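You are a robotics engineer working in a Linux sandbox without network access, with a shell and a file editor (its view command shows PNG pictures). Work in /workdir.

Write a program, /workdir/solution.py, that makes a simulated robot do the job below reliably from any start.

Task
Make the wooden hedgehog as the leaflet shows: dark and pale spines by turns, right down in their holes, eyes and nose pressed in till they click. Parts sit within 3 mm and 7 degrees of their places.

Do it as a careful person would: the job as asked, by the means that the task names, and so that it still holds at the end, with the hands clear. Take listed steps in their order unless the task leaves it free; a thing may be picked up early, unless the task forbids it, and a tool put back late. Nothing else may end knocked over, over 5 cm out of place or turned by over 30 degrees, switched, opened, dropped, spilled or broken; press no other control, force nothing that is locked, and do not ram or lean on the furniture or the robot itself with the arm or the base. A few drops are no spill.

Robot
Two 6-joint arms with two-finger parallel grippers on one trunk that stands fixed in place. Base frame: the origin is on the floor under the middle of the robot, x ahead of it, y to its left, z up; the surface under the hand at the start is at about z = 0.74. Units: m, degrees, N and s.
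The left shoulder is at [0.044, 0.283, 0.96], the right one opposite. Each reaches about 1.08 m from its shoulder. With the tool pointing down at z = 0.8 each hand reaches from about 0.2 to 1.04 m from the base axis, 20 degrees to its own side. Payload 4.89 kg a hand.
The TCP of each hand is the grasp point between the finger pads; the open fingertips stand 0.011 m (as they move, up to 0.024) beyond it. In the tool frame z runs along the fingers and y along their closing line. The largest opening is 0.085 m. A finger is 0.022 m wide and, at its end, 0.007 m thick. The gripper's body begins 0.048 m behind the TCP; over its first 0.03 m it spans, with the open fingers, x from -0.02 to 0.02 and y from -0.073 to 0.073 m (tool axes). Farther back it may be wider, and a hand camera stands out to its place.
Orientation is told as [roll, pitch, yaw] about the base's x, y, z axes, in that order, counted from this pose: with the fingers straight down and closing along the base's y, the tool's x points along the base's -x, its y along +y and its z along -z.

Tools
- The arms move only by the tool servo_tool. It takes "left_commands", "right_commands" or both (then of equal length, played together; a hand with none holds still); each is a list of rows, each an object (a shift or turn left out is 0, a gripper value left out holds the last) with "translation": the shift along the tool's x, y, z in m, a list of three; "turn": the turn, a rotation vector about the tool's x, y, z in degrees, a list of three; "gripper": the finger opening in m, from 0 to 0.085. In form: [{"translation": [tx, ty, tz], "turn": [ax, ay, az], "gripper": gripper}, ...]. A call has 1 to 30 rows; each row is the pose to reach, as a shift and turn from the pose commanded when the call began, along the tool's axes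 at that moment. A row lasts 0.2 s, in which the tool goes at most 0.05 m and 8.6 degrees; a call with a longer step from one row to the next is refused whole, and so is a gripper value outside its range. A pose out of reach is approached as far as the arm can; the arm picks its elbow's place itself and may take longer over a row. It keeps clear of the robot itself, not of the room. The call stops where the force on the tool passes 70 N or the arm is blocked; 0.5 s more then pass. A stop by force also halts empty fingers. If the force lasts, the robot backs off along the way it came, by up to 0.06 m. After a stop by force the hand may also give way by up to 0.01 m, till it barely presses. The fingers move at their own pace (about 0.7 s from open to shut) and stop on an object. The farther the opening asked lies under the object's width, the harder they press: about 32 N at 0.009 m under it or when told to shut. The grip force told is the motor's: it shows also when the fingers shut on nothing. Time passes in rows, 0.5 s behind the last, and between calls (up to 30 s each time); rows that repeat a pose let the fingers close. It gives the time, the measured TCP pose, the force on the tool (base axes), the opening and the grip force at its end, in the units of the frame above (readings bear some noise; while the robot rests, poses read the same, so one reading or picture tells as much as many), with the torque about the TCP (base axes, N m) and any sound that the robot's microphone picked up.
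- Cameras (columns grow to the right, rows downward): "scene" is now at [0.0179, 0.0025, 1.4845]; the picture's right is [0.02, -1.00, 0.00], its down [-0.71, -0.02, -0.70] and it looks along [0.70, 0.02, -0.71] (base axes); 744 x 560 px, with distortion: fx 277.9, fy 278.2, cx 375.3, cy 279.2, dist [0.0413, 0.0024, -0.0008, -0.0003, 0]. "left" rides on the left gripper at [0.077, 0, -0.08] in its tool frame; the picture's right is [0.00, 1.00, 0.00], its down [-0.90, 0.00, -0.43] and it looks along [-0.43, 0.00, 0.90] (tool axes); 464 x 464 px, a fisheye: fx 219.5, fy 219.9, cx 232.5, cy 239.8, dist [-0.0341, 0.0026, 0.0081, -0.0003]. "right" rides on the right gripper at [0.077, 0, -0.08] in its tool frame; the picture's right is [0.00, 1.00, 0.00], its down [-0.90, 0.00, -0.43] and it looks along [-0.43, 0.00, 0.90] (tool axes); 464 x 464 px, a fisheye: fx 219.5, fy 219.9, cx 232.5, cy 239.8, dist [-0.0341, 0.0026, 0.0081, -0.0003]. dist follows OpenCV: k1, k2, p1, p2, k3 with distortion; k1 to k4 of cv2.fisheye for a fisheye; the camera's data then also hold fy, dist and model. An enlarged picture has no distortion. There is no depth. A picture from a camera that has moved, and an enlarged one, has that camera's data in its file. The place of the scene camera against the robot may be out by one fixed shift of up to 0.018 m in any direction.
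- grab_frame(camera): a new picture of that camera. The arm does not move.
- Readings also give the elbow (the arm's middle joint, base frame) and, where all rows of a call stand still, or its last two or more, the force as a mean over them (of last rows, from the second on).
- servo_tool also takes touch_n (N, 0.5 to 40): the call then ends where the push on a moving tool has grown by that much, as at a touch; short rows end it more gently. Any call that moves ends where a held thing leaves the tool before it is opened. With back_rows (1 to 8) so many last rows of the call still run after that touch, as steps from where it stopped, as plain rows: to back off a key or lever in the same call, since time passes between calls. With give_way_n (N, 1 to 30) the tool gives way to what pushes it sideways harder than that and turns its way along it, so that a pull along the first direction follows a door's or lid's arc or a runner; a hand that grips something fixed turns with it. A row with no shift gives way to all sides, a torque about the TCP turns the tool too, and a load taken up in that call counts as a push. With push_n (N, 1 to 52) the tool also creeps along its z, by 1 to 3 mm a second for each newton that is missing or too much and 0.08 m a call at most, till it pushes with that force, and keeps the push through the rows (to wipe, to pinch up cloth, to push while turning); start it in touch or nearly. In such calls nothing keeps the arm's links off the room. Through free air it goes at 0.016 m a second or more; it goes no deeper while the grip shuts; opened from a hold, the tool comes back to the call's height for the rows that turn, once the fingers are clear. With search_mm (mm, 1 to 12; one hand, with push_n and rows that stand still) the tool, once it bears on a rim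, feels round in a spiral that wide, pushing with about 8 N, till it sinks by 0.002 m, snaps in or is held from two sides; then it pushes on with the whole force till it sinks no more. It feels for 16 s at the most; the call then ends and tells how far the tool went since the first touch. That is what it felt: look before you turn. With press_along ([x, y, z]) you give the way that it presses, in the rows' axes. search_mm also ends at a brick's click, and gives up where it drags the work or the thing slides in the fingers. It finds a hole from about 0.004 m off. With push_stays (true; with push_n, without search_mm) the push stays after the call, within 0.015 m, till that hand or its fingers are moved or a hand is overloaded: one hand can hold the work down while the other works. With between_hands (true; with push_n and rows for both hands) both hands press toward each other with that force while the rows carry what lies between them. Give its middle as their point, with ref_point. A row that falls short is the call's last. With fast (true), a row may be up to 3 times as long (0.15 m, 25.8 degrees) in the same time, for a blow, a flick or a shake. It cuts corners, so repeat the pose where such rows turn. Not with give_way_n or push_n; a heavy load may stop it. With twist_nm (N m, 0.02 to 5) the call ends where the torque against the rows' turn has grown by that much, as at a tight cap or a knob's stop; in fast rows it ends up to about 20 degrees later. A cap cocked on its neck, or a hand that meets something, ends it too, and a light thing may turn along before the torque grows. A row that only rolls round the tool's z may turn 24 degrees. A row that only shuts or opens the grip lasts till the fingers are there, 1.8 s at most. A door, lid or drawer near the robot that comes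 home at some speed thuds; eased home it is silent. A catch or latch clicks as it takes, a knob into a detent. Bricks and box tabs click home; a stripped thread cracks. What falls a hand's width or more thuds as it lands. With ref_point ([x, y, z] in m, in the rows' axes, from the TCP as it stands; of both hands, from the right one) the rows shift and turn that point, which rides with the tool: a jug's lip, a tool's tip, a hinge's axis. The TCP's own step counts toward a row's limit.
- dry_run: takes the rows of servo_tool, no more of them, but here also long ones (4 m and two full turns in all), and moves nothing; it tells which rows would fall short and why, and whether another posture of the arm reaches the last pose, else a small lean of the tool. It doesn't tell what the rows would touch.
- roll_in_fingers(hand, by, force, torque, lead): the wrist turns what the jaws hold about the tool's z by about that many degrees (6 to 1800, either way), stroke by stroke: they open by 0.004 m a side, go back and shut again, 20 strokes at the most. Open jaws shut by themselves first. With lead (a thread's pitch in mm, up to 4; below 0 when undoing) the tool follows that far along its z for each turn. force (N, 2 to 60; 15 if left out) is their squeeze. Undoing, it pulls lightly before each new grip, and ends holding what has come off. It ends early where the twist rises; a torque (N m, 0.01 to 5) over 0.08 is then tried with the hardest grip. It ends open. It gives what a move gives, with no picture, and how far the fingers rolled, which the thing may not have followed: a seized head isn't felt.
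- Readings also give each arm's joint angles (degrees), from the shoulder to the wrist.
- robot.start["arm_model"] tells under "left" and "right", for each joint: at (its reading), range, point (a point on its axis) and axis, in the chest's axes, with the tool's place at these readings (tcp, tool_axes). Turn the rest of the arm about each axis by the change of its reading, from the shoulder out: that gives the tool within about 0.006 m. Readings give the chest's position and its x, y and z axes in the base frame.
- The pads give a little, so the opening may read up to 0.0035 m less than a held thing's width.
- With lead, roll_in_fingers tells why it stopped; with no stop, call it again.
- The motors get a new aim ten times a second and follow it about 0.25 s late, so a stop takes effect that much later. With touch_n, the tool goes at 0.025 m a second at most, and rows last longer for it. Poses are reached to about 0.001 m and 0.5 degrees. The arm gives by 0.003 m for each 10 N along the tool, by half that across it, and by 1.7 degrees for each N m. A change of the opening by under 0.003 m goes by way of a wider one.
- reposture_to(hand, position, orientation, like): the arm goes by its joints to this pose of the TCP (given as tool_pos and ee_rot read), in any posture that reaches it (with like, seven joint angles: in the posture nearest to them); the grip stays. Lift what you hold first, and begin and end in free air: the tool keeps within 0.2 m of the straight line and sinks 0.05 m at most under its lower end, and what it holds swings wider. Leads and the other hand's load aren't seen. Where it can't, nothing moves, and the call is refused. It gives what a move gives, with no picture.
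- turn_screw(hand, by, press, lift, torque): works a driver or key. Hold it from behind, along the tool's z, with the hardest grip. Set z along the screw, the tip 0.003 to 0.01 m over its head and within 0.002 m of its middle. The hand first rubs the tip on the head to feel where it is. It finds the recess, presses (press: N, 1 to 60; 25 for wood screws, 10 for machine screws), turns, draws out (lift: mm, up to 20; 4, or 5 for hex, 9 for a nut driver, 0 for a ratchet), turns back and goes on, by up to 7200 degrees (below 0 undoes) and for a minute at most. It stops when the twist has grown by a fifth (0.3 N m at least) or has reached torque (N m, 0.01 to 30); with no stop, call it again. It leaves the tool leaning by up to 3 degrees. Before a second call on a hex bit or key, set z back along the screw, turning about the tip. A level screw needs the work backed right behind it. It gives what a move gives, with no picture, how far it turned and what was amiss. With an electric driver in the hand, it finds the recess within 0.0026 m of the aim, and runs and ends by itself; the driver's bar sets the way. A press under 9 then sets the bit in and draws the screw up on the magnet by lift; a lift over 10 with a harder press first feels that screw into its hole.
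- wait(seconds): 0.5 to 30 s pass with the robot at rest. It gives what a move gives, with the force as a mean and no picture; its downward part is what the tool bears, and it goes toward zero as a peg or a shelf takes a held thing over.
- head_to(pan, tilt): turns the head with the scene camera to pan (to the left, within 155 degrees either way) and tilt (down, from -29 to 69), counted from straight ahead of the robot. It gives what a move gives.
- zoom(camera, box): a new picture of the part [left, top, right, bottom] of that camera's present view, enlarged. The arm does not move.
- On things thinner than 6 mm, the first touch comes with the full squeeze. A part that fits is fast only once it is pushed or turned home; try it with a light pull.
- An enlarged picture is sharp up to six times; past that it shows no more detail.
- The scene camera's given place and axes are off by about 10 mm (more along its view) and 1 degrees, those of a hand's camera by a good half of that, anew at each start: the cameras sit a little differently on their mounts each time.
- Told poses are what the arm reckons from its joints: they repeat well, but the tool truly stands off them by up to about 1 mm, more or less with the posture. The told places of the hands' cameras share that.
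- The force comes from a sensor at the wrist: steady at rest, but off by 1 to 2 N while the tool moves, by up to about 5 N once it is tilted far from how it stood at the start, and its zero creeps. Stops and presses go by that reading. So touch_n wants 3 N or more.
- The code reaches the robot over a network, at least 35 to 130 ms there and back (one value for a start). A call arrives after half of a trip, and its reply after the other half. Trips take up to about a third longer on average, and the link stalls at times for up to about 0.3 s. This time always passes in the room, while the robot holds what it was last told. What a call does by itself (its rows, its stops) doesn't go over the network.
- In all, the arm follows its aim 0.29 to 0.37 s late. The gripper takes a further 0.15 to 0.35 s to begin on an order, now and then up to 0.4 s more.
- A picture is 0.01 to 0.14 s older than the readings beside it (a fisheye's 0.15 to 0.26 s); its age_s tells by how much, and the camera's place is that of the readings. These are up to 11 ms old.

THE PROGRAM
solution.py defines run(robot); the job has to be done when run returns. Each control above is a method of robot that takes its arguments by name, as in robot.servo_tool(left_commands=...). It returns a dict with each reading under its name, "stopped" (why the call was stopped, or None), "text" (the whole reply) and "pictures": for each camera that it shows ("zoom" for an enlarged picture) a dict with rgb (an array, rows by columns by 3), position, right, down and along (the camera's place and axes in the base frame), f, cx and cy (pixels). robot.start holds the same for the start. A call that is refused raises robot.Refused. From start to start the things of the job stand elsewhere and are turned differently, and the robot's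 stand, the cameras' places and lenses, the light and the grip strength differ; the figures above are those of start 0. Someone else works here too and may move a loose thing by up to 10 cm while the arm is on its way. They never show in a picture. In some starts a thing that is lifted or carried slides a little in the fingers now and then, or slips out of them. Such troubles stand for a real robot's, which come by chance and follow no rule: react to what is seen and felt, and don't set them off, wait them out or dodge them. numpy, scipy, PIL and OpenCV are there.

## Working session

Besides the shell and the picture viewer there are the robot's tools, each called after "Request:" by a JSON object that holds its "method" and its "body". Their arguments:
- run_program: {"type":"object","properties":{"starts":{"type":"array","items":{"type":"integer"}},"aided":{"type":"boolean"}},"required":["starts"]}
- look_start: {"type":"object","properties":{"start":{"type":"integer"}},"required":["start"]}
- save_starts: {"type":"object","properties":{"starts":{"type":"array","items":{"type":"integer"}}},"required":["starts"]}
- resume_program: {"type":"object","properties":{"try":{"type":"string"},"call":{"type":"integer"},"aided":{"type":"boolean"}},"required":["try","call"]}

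Start 0 reads:
time: 0.0
left_tool_pos: [0.6284, 0.219, 1.036]
left_ee_rot: [-0.1, -0.2, 0.2]
left_ft_force: [0.0, 0.0, 0.0]
left_wrist_torque: [0.0, 0.0, 0.0]
left_grip_width: 0.0853
left_grasp_force: 0.0
left_joint angles: [6.6, 14.5, 0.0, 89.3, 104.0, 90.0, 6.8]
left_elbow: [0.1651, 0.401, 1.371]
right_tool_pos: [0.6113, -0.368, 1.0235]
right_ee_rot: [-0.2, -0.1, 0.0]
right_ft_force: [0.0, 0.0, 0.0]
right_wrist_torque: [0.0, 0.0, 0.0]
right_grip_width: 0.0853
right_grasp_force: 0.1
right_joint angles: [-8.6, 8.4, 0.0, 98.6, 107.2, 90.1, -8.6]
right_elbow: [0.1227, -0.422, 1.38]
chest position: [-0.0001, -0.0001, 0.9601]
chest axes: [[1.0, 0.0, 0.0], [0.0, 1.0, 0.0], [0.0, 0.0, 1.0]]
head pan, tilt: [1.4, 45.6]
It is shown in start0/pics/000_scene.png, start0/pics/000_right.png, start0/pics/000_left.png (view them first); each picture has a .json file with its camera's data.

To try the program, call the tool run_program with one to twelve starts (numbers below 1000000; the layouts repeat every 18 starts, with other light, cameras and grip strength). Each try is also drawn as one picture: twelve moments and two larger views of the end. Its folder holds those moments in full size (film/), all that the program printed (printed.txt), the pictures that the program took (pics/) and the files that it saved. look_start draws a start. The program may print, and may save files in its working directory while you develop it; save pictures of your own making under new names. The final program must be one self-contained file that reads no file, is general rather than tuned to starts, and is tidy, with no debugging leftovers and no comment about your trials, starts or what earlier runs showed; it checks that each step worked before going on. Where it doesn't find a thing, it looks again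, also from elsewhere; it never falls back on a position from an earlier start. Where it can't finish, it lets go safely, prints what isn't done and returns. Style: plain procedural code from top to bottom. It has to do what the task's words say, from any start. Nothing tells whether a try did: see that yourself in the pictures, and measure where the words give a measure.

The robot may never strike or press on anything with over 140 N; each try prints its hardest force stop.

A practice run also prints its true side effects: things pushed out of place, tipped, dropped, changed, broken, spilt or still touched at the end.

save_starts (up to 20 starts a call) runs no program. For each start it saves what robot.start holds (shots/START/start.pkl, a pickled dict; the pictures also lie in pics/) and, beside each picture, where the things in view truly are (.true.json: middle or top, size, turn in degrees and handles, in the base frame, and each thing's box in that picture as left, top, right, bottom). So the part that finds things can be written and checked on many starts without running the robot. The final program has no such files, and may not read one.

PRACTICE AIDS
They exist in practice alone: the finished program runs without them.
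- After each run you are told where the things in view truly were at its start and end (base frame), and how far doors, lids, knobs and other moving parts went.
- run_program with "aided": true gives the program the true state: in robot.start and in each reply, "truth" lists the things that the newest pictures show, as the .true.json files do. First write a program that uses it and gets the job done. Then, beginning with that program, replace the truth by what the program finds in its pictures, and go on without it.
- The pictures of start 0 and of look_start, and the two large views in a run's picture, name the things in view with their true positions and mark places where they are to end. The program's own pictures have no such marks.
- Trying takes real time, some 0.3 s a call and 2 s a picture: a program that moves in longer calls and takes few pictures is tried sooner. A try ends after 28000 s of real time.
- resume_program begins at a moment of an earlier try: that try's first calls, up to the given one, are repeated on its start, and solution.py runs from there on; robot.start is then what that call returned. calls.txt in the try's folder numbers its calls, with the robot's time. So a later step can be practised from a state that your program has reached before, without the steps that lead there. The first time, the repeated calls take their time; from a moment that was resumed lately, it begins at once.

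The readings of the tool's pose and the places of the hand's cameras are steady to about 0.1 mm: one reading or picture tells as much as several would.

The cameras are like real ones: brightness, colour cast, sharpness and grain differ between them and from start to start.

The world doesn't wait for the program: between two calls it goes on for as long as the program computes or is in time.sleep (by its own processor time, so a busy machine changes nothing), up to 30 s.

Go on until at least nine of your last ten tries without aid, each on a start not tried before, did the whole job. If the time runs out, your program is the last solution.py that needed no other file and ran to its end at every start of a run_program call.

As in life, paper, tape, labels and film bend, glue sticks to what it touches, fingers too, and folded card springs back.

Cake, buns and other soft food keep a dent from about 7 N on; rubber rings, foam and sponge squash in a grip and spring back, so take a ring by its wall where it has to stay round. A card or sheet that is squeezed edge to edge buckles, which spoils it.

```bash
cd /workdir; ls -laR . | head -50; cat start0/pics/*.json; nproc; free -g; python3 -c "import cv2, scipy, numpy; print(cv2.__version__, scipy.__version__, numpy.__version__)"
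```

```text
.:
total 16
drwxr-xr-x  4 agent agent 4096 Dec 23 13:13 .
drwxr-xr-x 22 root  root  4096 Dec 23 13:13 ..
drwxr-xr-x  2 agent agent 4096 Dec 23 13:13 pics
drwxr-xr-x  3 agent agent 4096 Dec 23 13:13 start0

./pics:
total 8
drwxr-xr-x 2 agent agent 4096 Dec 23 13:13 .
drwxr-xr-x 4 agent agent 4096 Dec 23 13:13 ..

./start0:
total 12
drwxr-xr-x 3 agent agent 4096 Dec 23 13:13 .
drwxr-xr-x 4 agent agent 4096 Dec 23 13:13 ..
drwxr-xr-x 2 agent agent 4096 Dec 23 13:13 pics

./start0/pics:
total 1264
drwxr-xr-x 2 agent agent   4096 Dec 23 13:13 .
drwxr-xr-x 3 agent agent   4096 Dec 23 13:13 ..
-rw-r--r-- 1 agent agent    274 Jan  1  1970 000_left.json
-rw-r--r-- 1 agent agent 321480 Jan  1  1970 000_left.png
-rw-r--r-- 1 agent agent    274 Jan  1  1970 000_right.json
-rw-r--r-- 1 agent agent 313736 Jan  1  1970 000_right.png
-rw-r--r-- 1 agent agent    277 Jan  1  1970 000_scene.json
-rw-r--r-- 1 agent agent 632263 Jan  1  1970 000_scene.png
{"position": [0.5519, 0.2186, 1.1159], "right": [-0.0026, 1.0, -0.0015], "down": [0.9006, 0.0031, 0.4345], "along": [0.4345, -0.0003, -0.9006], "f": 219.5, "cx": 232.5, "cy": 239.8, "fy": 219.9, "dist": [-0.0341, 0.0026, 0.0081, -0.0003], "model": "fisheye", "age_s": 0.177}{"position": [0.5329, -0.3676, 1.104], "right": [-0.0008, 1.0, -0.0033], "down": [0.9015, 0.0022, 0.4327], "along": [0.4327, -0.0026, -0.9015], "f": 219.5, "cx": 232.5, "cy": 239.8, "fy": 219.9, "dist": [-0.0341, 0.0026, 0.0081, -0.0003], "model": "fisheye", "age_s": 0.184}{"position": [0.0179, 0.0025, 1.4845], "right": [0.0247, -0.9997, 0.0], "down": [-0.7143, -0.0176, -0.6996], "along": [0.6994, 0.0173, -0.7145], "f": 277.9, "cx": 375.3, "cy": 279.2, "fy": 278.2, "dist": [0.0413, 0.0024, -0.0008, -0.0003, 0], "model": "radial", "age_s": 0.048}2
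               total        used        free      shared  buff/cache   available
Mem:               3           0           3           0           0           3
Swap:              0           0           0
4.12.0 1.16.1 2.3.5
```

View /workdir/start0/pics/000_scene.png

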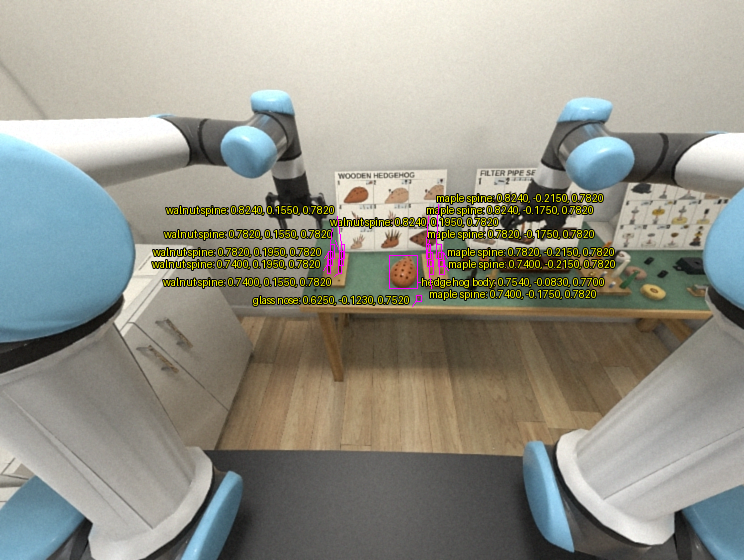

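View /workdir/start0/pics/000_right.png

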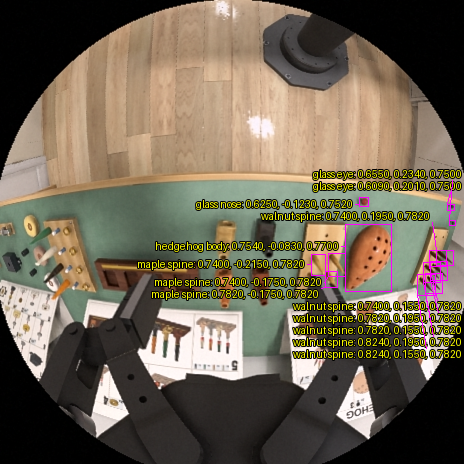

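View /workdir/start0/pics/000_left.png

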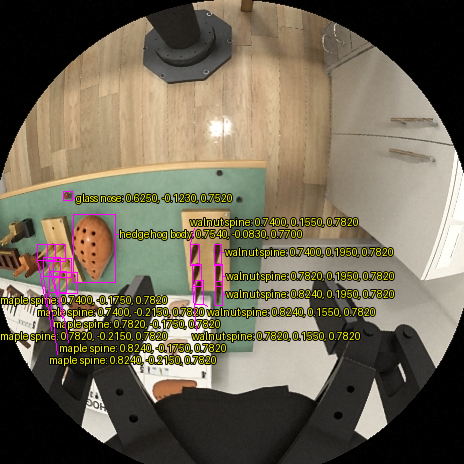

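Request:
{"method": "save_starts", "body": {"starts": [0,1,2,3,4,5,6,7,8,9,10,11,12,13,14,15,16,17]}}

```text
shots/0: start.pkl, pics/000_scene.true.json, pics/000_right.true.json, pics/000_left.true.json
shots/1: start.pkl, pics/000_scene.true.json, pics/000_right.true.json, pics/000_left.true.json
shots/2: start.pkl, pics/000_scene.true.json, pics/000_right.true.json, pics/000_left.true.json
shots/3: start.pkl, pics/000_scene.true.json, pics/000_right.true.json, pics/000_left.true.json
shots/4: start.pkl, pics/000_scene.true.json, pics/000_right.true.json, pics/000_left.true.json
shots/5: start.pkl, pics/000_scene.true.json, pics/000_right.true.json, pics/000_left.true.json
shots/6: start.pkl, pics/000_scene.true.json, pics/000_right.true.json, pics/000_left.true.json
shots/7: start.pkl, pics/000_scene.true.json, pics/000_right.true.json, pics/000_left.true.json
shots/8: start.pkl, pics/000_scene.true.json, pics/000_right.true.json, pics/000_left.true.json
shots/9: start.pkl, pics/000_scene.true.json, pics/000_right.true.json, pics/000_left.true.json
shots/10: start.pkl, pics/000_scene.true.json, pics/000_right.true.json, pics/000_left.true.json
shots/11: start.pkl, pics/000_scene.true.json, pics/000_right.true.json, pics/000_left.true.json
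shots/12: start.pkl, pics/000_scene.true.json, pics/000_right.true.json, pics/000_left.true.json
shots/13: start.pkl, pics/000_scene.true.json, pics/000_right.true.json, pics/000_left.true.json
shots/14: start.pkl, pics/000_scene.true.json, pics/000_right.true.json, pics/000_left.true.json
shots/15: start.pkl, pics/000_scene.true.json, pics/000_right.true.json, pics/000_left.true.json
shots/16: start.pkl, pics/000_scene.true.json, pics/000_right.true.json, pics/000_left.true.json
shots/17: start.pkl, pics/000_scene.true.json, pics/000_right.true.json, pics/000_left.true.json
```

```bash
cd /workdir; cat > solution.py <<'EOF'
import pickle
def run(robot):
    s = robot.start
    print(s.keys())
    print(s["text"])
    print(s["arm_model"])
    for t in s.get("truth", []): print(t)
    for box in ([330,165,450,255],[330,165,390,210],[390,165,450,210],[330,210,390,255],[390,210,450,255],[310,230,460,320],[375,245,435,295]):
        r = robot.zoom(camera="scene", box=box)
        print(r["text"])
    r = robot.zoom(camera="left", box=[30,180,150,300])
    r = robot.zoom(camera="left", box=[160,160,280,320])
    print({k:(v if k!='rgb' else v.shape) for k,v in r["pictures"]["zoom"].items()})
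    print(dir(robot))
EOF
```

```text
(no output)
```

Request:
{"method": "run_program", "body": {"starts": [0], "aided": true}}

```text
start 0: the program ran to its end; ended at 1 s after 9 calls; force stops 0; side effects: none; picture: runs/002_start0/film.png
truly, at the start (base frame, m): hedgehog body middle [0.754, -0.083, 0.77], turned 164.0 degrees; walnut spine middle [0.74, 0.195, 0.782], turned -90.0 degrees; maple spine middle [0.74, -0.175, 0.782], turned -90.0 degrees; walnut spine middle [0.74, 0.155, 0.782], turned -90.0 degrees; maple spine middle [0.74, -0.215, 0.782], turned -90.0 degrees; walnut spine middle [0.782, 0.195, 0.782], turned -90.0 degrees; maple spine middle [0.782, -0.175, 0.782], turned -90.0 degrees; walnut spine middle [0.782, 0.155, 0.782], turned -90.0 degrees; maple spine middle [0.782, -0.215, 0.782], turned -90.0 degrees; walnut spine middle [0.824, 0.195, 0.782], turned -90.0 degrees; maple spine middle [0.824, -0.175, 0.782], turned -90.0 degrees; walnut spine middle [0.824, 0.155, 0.782], turned -90.0 degrees; maple spine middle [0.824, -0.215, 0.782], turned -90.0 degrees; glass eye middle [0.609, 0.201, 0.75], turned -90.0 degrees; glass eye middle [0.655, 0.234, 0.75], turned -125.0 degrees; glass nose middle [0.625, -0.123, 0.752], turned -25.0 degrees
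truly, at the end (base frame, m): hedgehog body middle [0.754, -0.083, 0.77], turned 164.0 degrees; walnut spine middle [0.74, 0.195, 0.782], turned -90.0 degrees; maple spine middle [0.74, -0.175, 0.782], turned -90.0 degrees; walnut spine middle [0.74, 0.155, 0.782], turned -90.0 degrees; maple spine middle [0.74, -0.215, 0.782], turned -90.0 degrees; walnut spine middle [0.782, 0.195, 0.782], turned -90.0 degrees; maple spine middle [0.782, -0.175, 0.782], turned -90.0 degrees; walnut spine middle [0.782, 0.155, 0.782], turned -90.0 degrees; maple spine middle [0.782, -0.215, 0.782], turned -90.0 degrees; walnut spine middle [0.824, 0.195, 0.782], turned -90.0 degrees; maple spine middle [0.824, -0.175, 0.782], turned -90.0 degrees; walnut spine middle [0.824, 0.155, 0.782], turned -90.0 degrees; maple spine middle [0.824, -0.215, 0.782], turned -90.0 degrees; glass eye middle [0.609, 0.201, 0.75], turned -90.0 degrees; glass eye middle [0.655, 0.234, 0.75], turned -125.0 degrees; glass nose middle [0.625, -0.123, 0.752], turned -25.0 degrees
t': 0, 'foot_top_z': [0.744, 0.82]}
{'name': 'maple spine', 'centre': [0.782, -0.175, 0.782], 'size': [0.012, 0.012, 0.076], 'yaw': -90.0, 'tilt': 0, 'foot_top_z': [0.744, 0.82]}
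{'name': 'walnut spine', 'centre': [0.782, 0.155, 0.782], 'size': [0.012, 0.012, 0.076], 'yaw': -90.0, 'tilt': 0, 'foot_top_z': [0.744, 0.82]}
{'name': 'maple spine', 'centre': [0.782, -0.215, 0.782], 'size': [0.012, 0.012, 0.076], 'yaw': -90.0, 'tilt': 0, 'foot_top_z': [0.744, 0.82]}
{'name': 'walnut spine', 'centre': [0.824, 0.195, 0.782], 'size': [0.012, 0.012, 0.076], 'yaw': -90.0, 'tilt': 0, 'foot_top_z': [0.744, 0.82]}
{'name': 'maple spine', 'centre': [0.824, -0.175, 0.782], 'size': [0.012, 0.012, 0.076], 'yaw': -90.0, 'tilt': 0, 'foot_top_z': [0.744, 0.82]}
{'name': 'walnut spine', 'centre': [0.824, 0.155, 0.782], 'size': [0.012, 0.012, 0.076], 'yaw': -90.0, 'tilt': 0, 'foot_top_z': [0.744, 0.82]}
{'name': 'maple spine', 'centre': [0.824, -0.215, 0.782], 'size': [0.012, 0.012, 0.076], 'yaw': -90.0, 'tilt': 0, 'foot_top_z': [0.744, 0.82]}
{'name': 'glass eye', 'centre': [0.609, 0.201, 0.75], 'size': [0.012, 0.012, 0.02], 'yaw': -90.0, 'tilt': 0, 'foot_top_z': [0.74, 0.76]}
{'name': 'glass eye', 'centre': [0.655, 0.234, 0.75], 'size': [0.012, 0.012, 0.02], 'yaw': -125.0, 'tilt': 0, 'foot_top_z': [0.74, 0.76]}
{'name': 'glass nose', 'centre': [0.625, -0.123, 0.752], 'size': [0.016, 0.016, 0.025], 'yaw': -25.0, 'tilt': 0, 'foot_top_z': [0.74, 0.765]}
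6.22 times; it has an f, cx and cy of its own
12.44 times; it has an f, cx and cy of its own
12.46 times; it has an f, cx and cy of its own
12.43 times; it has an f, cx and cy of its own
12.44 times; it has an f, cx and cy of its own
4.98 times; it has an f, cx and cy of its own
11.31 times; it has an f, cx and cy of its own
{'position': array([0.5519, 0.2186, 1.1158]), 'right': array([-0.0027,  1.    , -0.0016]), 'down': array([0.9007, 0.0031, 0.4344]), 'along': array([ 4.344e-01, -3.000e-04, -9.007e-01]), 'f': 580.1, 'cx': 269.8, 'cy': 231.3, 'age_s': 0.172, 'rgb': (464, 464, 3)}
['Refused', '__class__', '__delattr__', '__dict__', '__dir__', '__doc__', '__eq__', '__firstlineno__', '__format__', '__ge__', '__getattr__', '__getattribute__', '__getstate__', '__gt__', '__hash__', '__init__', '__init_subclass__', '__le__', '__lt__', '__module__', '__ne__', '__new__', '__reduce__', '__reduce_ex__', '__repr__', '__setattr__', '__sizeof__', '__static_attributes__', '__str__', '__subclasshook__', '__weakref__', '_answer', '_n', 'start']
```

```bash
cd /workdir; ls -R runs/002_start0 | head -60; head -c 6000 runs/002_start0/printed.txt; cat shots/0/pics/000_scene.true.json; ls shots/0/pics
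```

```text
runs/002_start0:
calls.txt
film
film.png
pics
printed.txt
solution.py

runs/002_start0/film:
00_0s.png
01_0s.png
02_0s.png
03_0s.png
04_0s.png
05_0s.png
06_1s.png
07_1s.png
08_1s.png
09_1s.png
10_1s.png
11_1s.png

runs/002_start0/pics:
000_left.json
000_left.png
000_right.json
000_right.png
000_scene.json
000_scene.png
001_zoom.json
001_zoom.png
002_zoom.json
002_zoom.png
003_zoom.json
003_zoom.png
004_zoom.json
004_zoom.png
005_zoom.json
005_zoom.png
006_zoom.json
006_zoom.png
007_zoom.json
007_zoom.png
008_zoom.json
008_zoom.png
009_zoom.json
009_zoom.png
dict_keys(['stopped', 'text', 'time', 'left_tool_pos', 'left_ee_rot', 'left_ft_force', 'left_wrist_torque', 'left_grip_width', 'left_grasp_force', 'left_joint angles', 'left_elbow', 'right_tool_pos', 'right_ee_rot', 'right_ft_force', 'right_wrist_torque', 'right_grip_width', 'right_grasp_force', 'right_joint angles', 'right_elbow', 'chest position', 'chest axes', 'head pan, tilt', 'truth', 'pictures', 'arm_model'])
time: 0.0
left_tool_pos: [0.6284, 0.219, 1.036]
left_ee_rot: [-0.1, -0.2, 0.2]
left_ft_force: [0.0, 0.0, 0.0]
left_wrist_torque: [0.0, 0.0, 0.0]
left_grip_width: 0.0853
left_grasp_force: 0.0
left_joint angles: [6.6, 14.5, 0.0, 89.3, 104.0, 90.0, 6.8]
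left_elbow: [0.1651, 0.401, 1.371]
right_tool_pos: [0.6113, -0.368, 1.0235]
right_ee_rot: [-0.2, -0.1, 0.0]
right_ft_force: [0.0, 0.0, 0.0]
right_wrist_torque: [0.0, 0.0, 0.0]
right_grip_width: 0.0853
right_grasp_force: 0.1
right_joint angles: [-8.6, 8.4, 0.0, 98.6, 107.2, 90.1, -8.6]
right_elbow: [0.1227, -0.422, 1.38]
chest position: [-0.0001, -0.0001, 0.9601]
chest axes: [[1.0, 0.0, 0.0], [0.0, 1.0, 0.0], [0.0, 0.0, 1.0]]
head pan, tilt: [1.4, 45.6]
{'left': {'at': [6.61, 14.48, 0.0, 89.34, 104.02, 89.97, 6.76], 'range': [[-170.0, 170.0], [-95.0, 112.0], [0.0, 0.0], [2.0, 164.0], [-66.0, 273.0], [-170.0, 170.0], [-175.0, 175.0]], 'point': [[0.06, 0.42, 0.0], [0.0441, 0.2829, 0.0], [0.0441, 0.2829, 0.0], [0.1648, 0.4008, 0.4115], [0.5429, 0.357, 0.3179], [0.5283, 0.2308, 0.3179], [0.6279, 0.2192, 0.2182]], 'axis': [[0.0, 0.0, -1.0], [0.1152, 0.9933, 0.0], [0.0, 0.0, 0.0], [0.1152, 0.9933, 0.0], [-0.1152, -0.9933, 0.0], [0.9933, -0.1152, 0.0034], [-0.0034, 0.0009, 1.0]], 'slides': [False, False, False, False, False, False, False], 'tcp': [0.6284, 0.2191, 0.0762], 'tool_axes': [[-1.0, -0.0026, -0.0034], [-0.0026, 1.0, -0.0009], [0.0034, -0.0009, -1.0]]}, 'right': {'at': [-8.55, 8.43, 0.0, 98.65, 107.18, 90.15, -8.6], 'range': [[-170.0, 170.0], [-95.0, 112.0], [0.0, 0.0], [2.0, 164.0], [-66.0, 273.0], [-170.0, 170.0], [-175.0, 175.0]], 'point': [[0.06, -0.42, 0.0], [0.0805, -0.2835, 0.0], [0.0805, -0.2835, 0.0], [0.1226, -0.4223, 0.4204], [0.4932, -0.4781, 0.3053], [0.5121, -0.3525, 0.3053], [0.6111, -0.3677, 0.2055]], 'axis': [[0.0, 0.0, 1.0], [0.1487, 0.9889, 0.0], [0.0, 0.0, 0.0], [0.1487, 0.9889, 0.0], [-0.1487, -0.9889, 0.0], [-0.9889, 0.1487, -0.0017], [0.0013, -0.0028, -1.0]], 'slides': [False, False, False, False, False, False, False], 'tcp': [0.6113, -0.3681, 0.0634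], 'tool_axes': [[-1.0, -0.0007, -0.0013], [-0.0007, 1.0, -0.0028], [0.0013, -0.0028, -1.0]]}}
{'name': 'hedgehog body', 'centre': [0.754, -0.083, 0.77], 'size': [0.163, 0.098, 0.06], 'yaw': 164.0, 'tilt': 0, 'foot_top_z': [0.74, 0.8]}
{'name': 'walnut spine', 'centre': [0.74, 0.195, 0.782], 'size': [0.012, 0.012, 0.076], 'yaw': -90.0, 'tilt': 0, 'foot_top_z': [0.744, 0.82]}
{'name': 'maple spine', 'centre': [0.74, -0.175, 0.782], 'size': [0.012, 0.012, 0.076], 'yaw': -90.0, 'tilt': 0, 'foot_top_z': [0.744, 0.82]}
{'name': 'walnut spine', 'centre': [0.74, 0.155, 0.782], 'size': [0.012, 0.012, 0.076], 'yaw': -90.0, 'tilt': 0, 'foot_top_z': [0.744, 0.82]}
{'name': 'maple spine', 'centre': [0.74, -0.215, 0.782], 'size': [0.012, 0.012, 0.076], 'yaw': -90.0, 'tilt': 0, 'foot_top_z': [0.744, 0.82]}
{'name': 'walnut spine', 'centre': [0.782, 0.195, 0.782], 'size': [0.012, 0.012, 0.076], 'yaw': -90.0, 'tilt': 0, 'foot_top_z': [0.744, 0.82]}
{'name': 'maple spine', 'centre': [0.782, -0.175, 0.782], 'size': [0.012, 0.012, 0.076], 'yaw': -90.0, 'tilt': 0, 'foot_top_z': [0.744, 0.82]}
{'name': 'walnut spine', 'centre': [0.782, 0.155, 0.782], 'size': [0.012, 0.012, 0.076], 'yaw': -90.0, 'tilt': 0, 'foot_top_z': [0.744, 0.82]}
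{'name': 'maple spine', 'centre': [0.782, -0.215, 0.782], 'size': [0.012, 0.012, 0.076], 'yaw': -90.0, 'tilt': 0, 'foot_top_z': [0.744, 0.82]}
{'name': 'walnut spine', 'centre': [0.824, 0.195, 0.782], 'size': [0.012, 0.012, 0.076], 'yaw': -90.0, 'tilt': 0, 'foot_top_z': [0.744, 0.82]}
{'name': 'maple spine', 'centre': [0.824, -0.175, 0.782], 'size': [0.012, 0.012, 0.076], 'yaw': -90.0, 'tilt': 0, 'foot_top_z': [0.744, 0.82]}
{'name': 'walnut spine', 'centre': [0.824, 0.155, 0.782], 'size': [0.012, 0.012, 0.076], 'yaw': -90.0, 'tilt': 0, 'foot_top_z': [0.744, 0.82]}
{'name': 'maple spine', 'centre': [0.824, -0.215, 0.782], 'size': [0.012, 0.012, 0.076], 'yaw': -90.0, 'tilt': 0, 'foot_top_z': [0.744, 0.82]}
{'name': 'glass eye', 'centre': [0.609, 0.201, 0.75], 'size': [0.012, 0.012, 0.02], 'yaw': -90.0, 'tilt': 0, 'foot_top_z': [0.74, 0.76]}
{'name': 'glass eye', 'centre': [0.655, 0.234, 0.75], 'size': [0.012, 0.012, 0.02], 'yaw': -125.0, 'tilt': 0, 'foot_top_z': [0.74, 0.76]}
{'name': 'glass nose', 'centre': [0.625, -0.123, 0.752], 'size': [0.016, 0.016, 0.025], 'yaw': -25.0, 'tilt': 0, 'foot_top_z': [0.74, 0.765]}
6.22 times; it has an f, cx and cy of its own
12.44 times; it has an f, cx and cy of its own
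12.46 times; it has an f, cx and cy of its own
12.43 times; it has an f, cx and cy of its own
12.44 times; it has an f, cx and cy of its own
4.98 times; it has an f, cx and cy of its own
11.31 times; it has an f, cx and cy of its own
{'position': array([0.5519, 0.2186, 1.1158]), 'right': array([-0.0027,  1.    , -0.0016]), 'down': array([0.9007, 0.0031, 0.4344]), 'along': array([ 4.344e-01, -3.000e-04, -9.007e-01]), 'f': 580.1, 'cx': 269.8, 'cy': 231.3, 'age_s': 0.172, 'rgb': (464, 464, 3)}
['Refused', '__class__', '__delattr__', '__dict__', '__dir__', '__doc__', '__eq__', '__firstlineno__', '__format__', '__ge__', '__getattr__', '__getattribute__', '__getstate__', '__gt__', '__hash__', '__init__', '__init_subclass__', '__le__', '__lt__', '__module__', '__ne__', '__new__', '__reduce__', '__reduce_ex__', '__repr__', '__setattr__', '__sizeof__', '__static_attributes__', '__str__', '__subclasshook__', '__weakref__', '_answer', '_n', 'start']
{"time_s": 0.0, "things": [{"name": "hedgehog body", "centre": [0.754, -0.083, 0.77], "size": [0.163, 0.098, 0.06], "yaw": 164.0, "tilt": 0, "foot_top_z": [0.74, 0.8], "box": [389, 255, 417, 288]}, {"name": "walnut spine", "centre": [0.74, 0.195, 0.782], "size": [0.012, 0.012, 0.076], "yaw": -90.0, "tilt": 0, "foot_top_z": [0.744, 0.82], "box": [327, 259, 330, 273]}, {"name": "maple spine", "centre": [0.74, -0.175, 0.782], "size": [0.012, 0.012, 0.076], "yaw": -90.0, "tilt": 0, "foot_top_z": [0.744, 0.82], "box": [429, 260, 433, 274]}, {"name": "walnut spine", "centre": [0.74, 0.155, 0.782], "size": [0.012, 0.012, 0.076], "yaw": -90.0, "tilt": 0, "foot_top_z": [0.744, 0.82], "box": [338, 259, 341, 273]}, {"name": "maple spine", "centre": [0.74, -0.215, 0.782], "size": [0.012, 0.012, 0.076], "yaw": -90.0, "tilt": 0, "foot_top_z": [0.744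, 0.82], "box": [439, 260, 444, 274]}, {"name": "walnut spine", "centre": [0.782, 0.195, 0.782], "size": [0.012, 0.012, 0.076], "yaw": -90.0, "tilt": 0, "foot_top_z": [0.744, 0.82], "box": [328, 251, 332, 265]}, {"name": "maple spine", "centre": [0.782, -0.175, 0.782], "size": [0.012, 0.012, 0.076], "yaw": -90.0, "tilt": 0, "foot_top_z": [0.744, 0.82], "box": [427, 252, 432, 266]}, {"name": "walnut spine", "centre": [0.782, 0.155, 0.782], "size": [0.012, 0.012, 0.076], "yaw": -90.0, "tilt": 0, "foot_top_z": [0.744, 0.82], "box": [339, 251, 343, 265]}, {"name": "maple spine", "centre": [0.782, -0.215, 0.782], "size": [0.012, 0.012, 0.076], "yaw": -90.0, "tilt": 0, "foot_top_z": [0.744, 0.82], "box": [438, 252, 443, 266]}, {"name": "walnut spine", "centre": [0.824, 0.195, 0.782], "size": [0.012, 0.012, 0.076], "yaw": -90.0, "tilt": 0, "foot_top_z": [0.744, 0.82], "box": [330, 244, 334, 258]}, {"name": "maple spine", "centre": [0.824, -0.175, 0.782], "size": [0.012, 0.012, 0.076], "yaw": -90.0, "tilt": 0, "foot_top_z": [0.744, 0.82], "box": [426, 244, 430, 258]}, {"name": "walnut spine", "centre": [0.824, 0.155, 0.782], "size": [0.012, 0.012, 0.076], "yaw": -90.0, "tilt": 0, "foot_top_z": [0.744, 0.82], "box": [341, 244, 344, 258]}, {"name": "maple spine", "centre": [0.824, -0.215, 0.782], "size": [0.012, 0.012, 0.076], "yaw": -90.0, "tilt": 0, "foot_top_z": [0.744, 0.82], "box": [436, 244, 441, 258]}, {"name": "glass eye", "centre": [0.609, 0.201, 0.75], "size": [0.012, 0.012, 0.02], "yaw": -90.0, "tilt": 0, "foot_top_z": [0.74, 0.76]}, {"name": "glass eye", "centre": [0.655, 0.234, 0.75], "size": [0.012, 0.012, 0.02], "yaw": -125.0, "tilt": 0, "foot_top_z": [0.74, 0.76]}, {"name": "glass nose", "centre": [0.625, -0.123, 0.752], "size": [0.016, 0.016, 0.025], "yaw": -25.0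, "tilt": 0, "foot_top_z": [0.74, 0.765], "box": [416, 295, 421, 301]}]}000_left.json
000_left.png
000_left.true.json
000_right.json
000_right.png
000_right.true.json
000_scene.json
000_scene.png
000_scene.true.json
```

View /workdir/runs/002_start0/film.png

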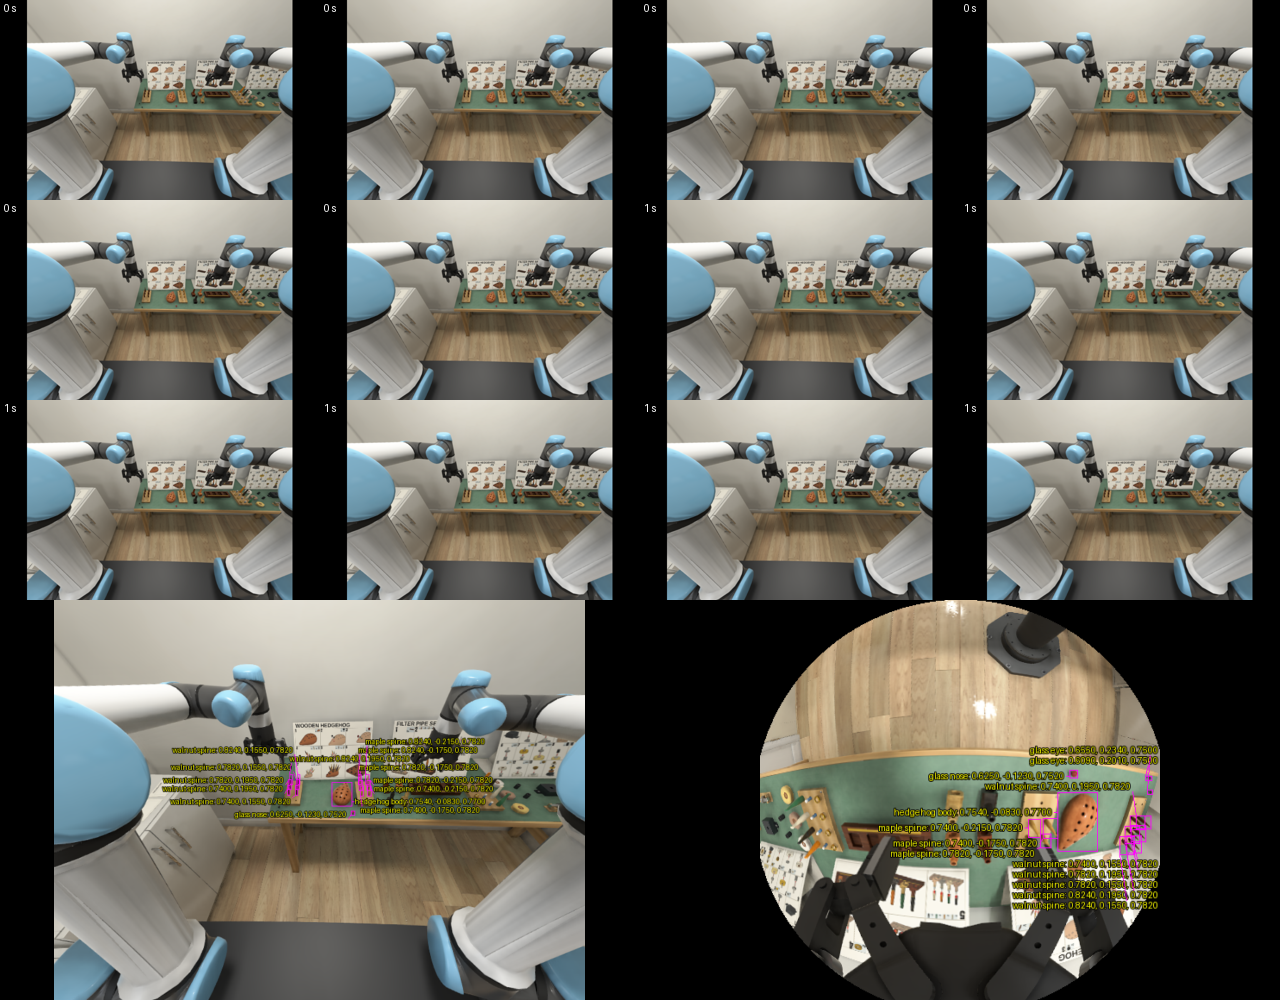

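View /workdir/runs/002_start0/pics/001_zoom.png

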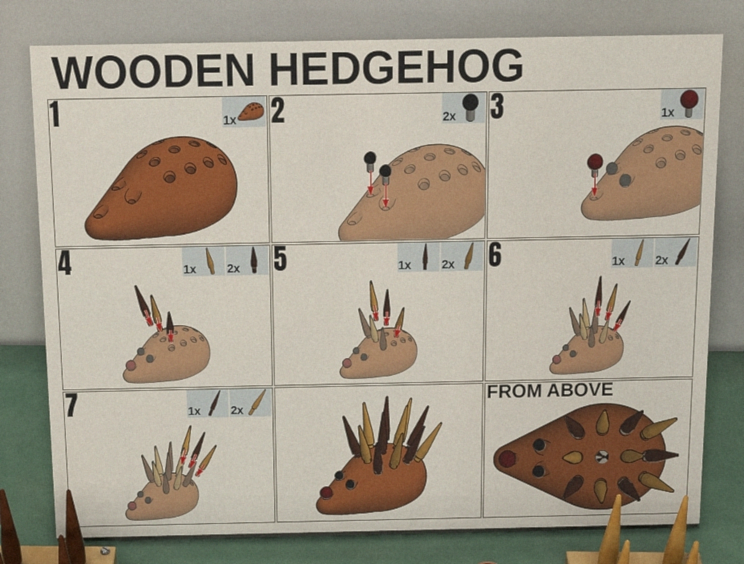

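View /workdir/runs/002_start0/pics/006_zoom.png

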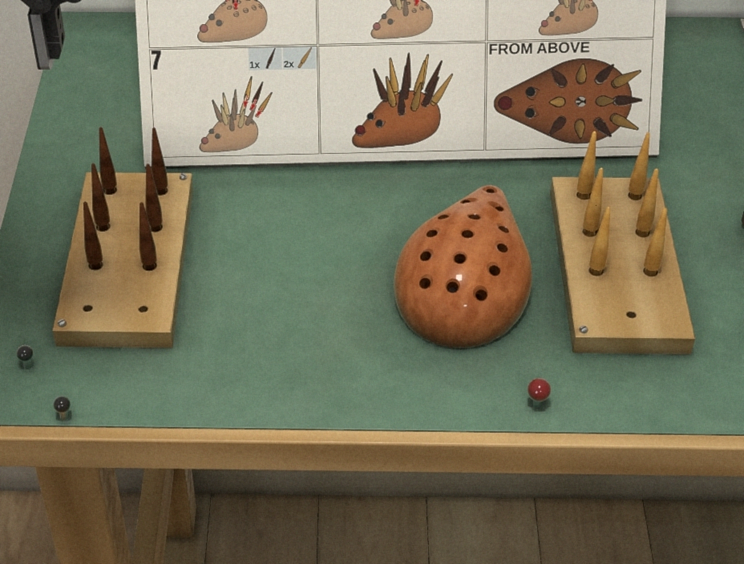

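```bash
cd /workdir; cat > mont.py <<'EOF'
import sys, cv2, numpy as np
def mont(files, out, cols=2, size=None):
    ims=[cv2.imread(f) if isinstance(f,str) else f for f in files]
    if size: ims=[cv2.resize(i,(size,int(size*i.shape[0]/i.shape[1])),interpolation=cv2.INTER_AREA if size<i.shape[1] else cv2.INTER_CUBIC) for i in ims]
    h=max(i.shape[0] for i in ims); w=max(i.shape[1] for i in ims)
    rows=(len(ims)+cols-1)//cols
    M=np.zeros((rows*h,cols*w,3),np.uint8)
    for k,i in enumerate(ims):
        M[k//cols*h:k//cols*h+i.shape[0],k%cols*w:k%cols*w+i.shape[1]]=i
    cv2.imwrite(out,M)
if __name__=="__main__":
    mont(sys.argv[4:], sys.argv[1], int(sys.argv[2]), int(sys.argv[3]) or None)
EOF
python3 mont.py /tmp/m.png 2 640 runs/002_start0/pics/00{8,9}_zoom.png
python3 - <<'EOF'
import json,glob,pickle
for s in range(18):
    T={}
    for c in ['scene','left','right']:
        for t in json.load(open(f'/workdir/shots/{s}/pics/000_{c}.true.json'))['things']:
            T[(t['name'],tuple(t['centre']))]=t
    st=pickle.load(open(f'/workdir/shots/{s}/start.pkl','rb'))
    print('---',s, st['left_tool_pos'], st['right_tool_pos'], st['head pan, tilt'], st['chest position'])
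    for n in ['hedgehog body','walnut spine','maple spine','glass eye','glass nose']:
        L=[t for k,t in T.items() if k[0]==n]
        print(' ',n,len(L),L[0]['size'],L[0]['foot_top_z'],[(t['centre'][:2],t['yaw']) if 'spine' not in n else t['centre'][:2] for t in L], L[0]['yaw'])
    print([k for k in T if k[0] not in ['hedgehog body','walnut spine','maple spine','glass eye','glass nose']])
EOF
```

```text
--- 0 [0.6284, 0.219, 1.036] [0.6113, -0.368, 1.0235] [1.4, 45.6] [-0.0001, -0.0001, 0.9601]
  hedgehog body 1 [0.163, 0.098, 0.06] [0.74, 0.8] [([0.754, -0.083], 164.0)] 164.0
  walnut spine 6 [0.012, 0.012, 0.076] [0.744, 0.82] [[0.74, 0.195], [0.74, 0.155], [0.782, 0.195], [0.782, 0.155], [0.824, 0.195], [0.824, 0.155]] -90.0
  maple spine 6 [0.012, 0.012, 0.076] [0.744, 0.82] [[0.74, -0.175], [0.74, -0.215], [0.782, -0.175], [0.782, -0.215], [0.824, -0.175], [0.824, -0.215]] -90.0
  glass eye 2 [0.012, 0.012, 0.02] [0.74, 0.76] [([0.609, 0.201], -90.0), ([0.655, 0.234], -125.0)] -90.0
  glass nose 1 [0.016, 0.016, 0.025] [0.74, 0.765] [([0.625, -0.123], -25.0)] -25.0
[]
--- 1 [0.513, 0.2261, 1.0316] [0.6281, -0.3181, 1.0789] [-7.7, 33.6] [-0.0002, 0.0001, 0.9602]
  hedgehog body 1 [0.163, 0.098, 0.06] [0.74, 0.8] [([0.812, 0.041], -85.0)] -85.0
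  walnut spine 6 [0.012, 0.012, 0.076] [0.744, 0.82] [[0.79, 0.245], [0.79, 0.205], [0.832, 0.245], [0.832, 0.205], [0.874, 0.245], [0.874, 0.205]] -90.0
  maple spine 6 [0.012, 0.012, 0.076] [0.744, 0.82] [[0.79, -0.125], [0.79, -0.165], [0.832, -0.125], [0.832, -0.165], [0.874, -0.125], [0.874, -0.165]] -90.0
  glass eye 2 [0.012, 0.012, 0.02] [0.74, 0.76] [([0.704, 0.267], 161.0), ([0.672, 0.257], 156.0)] 161.0
  glass nose 1 [0.016, 0.016, 0.025] [0.74, 0.765] [([0.689, -0.044], -6.0)] -6.0
[]
--- 2 [0.5249, 0.1976, 1.1025] [0.5483, -0.2824, 1.0024] [1.6, 35.4] [-0.0001, 0.0, 0.9601]
  hedgehog body 1 [0.163, 0.098, 0.06] [0.74, 0.8] [([0.721, -0.044], 66.0)] 66.0
  walnut spine 6 [0.012, 0.012, 0.076] [0.744, 0.82] [[0.74, 0.145], [0.74, 0.105], [0.782, 0.145], [0.782, 0.105], [0.824, 0.145], [0.824, 0.105]] -90.0
  maple spine 6 [0.012, 0.012, 0.076] [0.744, 0.82] [[0.74, -0.225], [0.74, -0.265], [0.782, -0.225], [0.782, -0.265], [0.824, -0.225], [0.824, -0.265]] -90.0
  glass eye 2 [0.012, 0.012, 0.02] [0.74, 0.76] [([0.654, 0.209], -105.0), ([0.646, 0.087], -21.0)] -105.0
  glass nose 1 [0.016, 0.016, 0.025] [0.74, 0.765] [([0.617, -0.168], 43.0)] 43.0
[]
--- 3 [0.5348, 0.1679, 1.0619] [0.5872, -0.3663, 1.0266] [-5.0, 44.6] [0.0001, 0.0, 0.9601]
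  hedgehog body 1 [0.163, 0.098, 0.06] [0.74, 0.8] [([0.773, -0.095], 3.0)] 3.0
  walnut spine 6 [0.012, 0.012, 0.076] [0.744, 0.82] [[0.74, 0.145], [0.74, 0.105], [0.782, 0.145], [0.782, 0.105], [0.824, 0.145], [0.824, 0.105]] -90.0
  maple spine 6 [0.012, 0.012, 0.076] [0.744, 0.82] [[0.74, -0.225], [0.74, -0.265], [0.782, -0.225], [0.782, -0.265], [0.824, -0.225], [0.824, -0.265]] -90.0
  glass eye 2 [0.012, 0.012, 0.02] [0.74, 0.76] [([0.65, 0.121], -132.0), ([0.694, 0.062], 99.0)] -132.0
  glass nose 1 [0.016, 0.016, 0.025] [0.74, 0.765] [([0.661, -0.134], -74.0)] -74.0
[]
--- 4 [0.585, 0.2072, 1.0688] [0.7072, -0.3128, 1.0298] [1.4, 45.2] [0.0, -0.0, 0.96]
  hedgehog body 1 [0.163, 0.098, 0.06] [0.74, 0.8] [([0.722, 0.009], 173.0)] 173.0
  walnut spine 6 [0.012, 0.012, 0.076] [0.744, 0.82] [[0.74, 0.195], [0.74, 0.155], [0.782, 0.195], [0.782, 0.155], [0.824, 0.195], [0.824, 0.155]] -90.0
  maple spine 6 [0.012, 0.012, 0.076] [0.744, 0.82] [[0.74, -0.175], [0.74, -0.215], [0.782, -0.175], [0.782, -0.215], [0.824, -0.175], [0.824, -0.215]] -90.0
  glass eye 2 [0.012, 0.012, 0.02] [0.74, 0.76] [([0.614, 0.242], -117.0), ([0.648, 0.147], 165.0)] -117.0
  glass nose 1 [0.016, 0.016, 0.025] [0.74, 0.765] [([0.647, -0.138], 144.0)] 144.0
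[]
--- 5 [0.642, 0.3419, 1.0426] [0.5334, -0.1721, 1.0381] [5.6, 43.9] [0.0, 0.0001, 0.9601]
  hedgehog body 1 [0.163, 0.098, 0.06] [0.74, 0.8] [([0.757, 0.055], 88.0)] 88.0
  walnut spine 6 [0.012, 0.012, 0.076] [0.744, 0.82] [[0.79, 0.245], [0.79, 0.205], [0.832, 0.245], [0.832, 0.205], [0.874, 0.245], [0.874, 0.205]] -90.0
  maple spine 6 [0.012, 0.012, 0.076] [0.744, 0.82] [[0.79, -0.125], [0.79, -0.165], [0.832, -0.125], [0.832, -0.165], [0.874, -0.125], [0.874, -0.165]] -90.0Traceback (most recent call last):
  File "<stdin>", line 11, in <module>
IndexError: list index out of range
```

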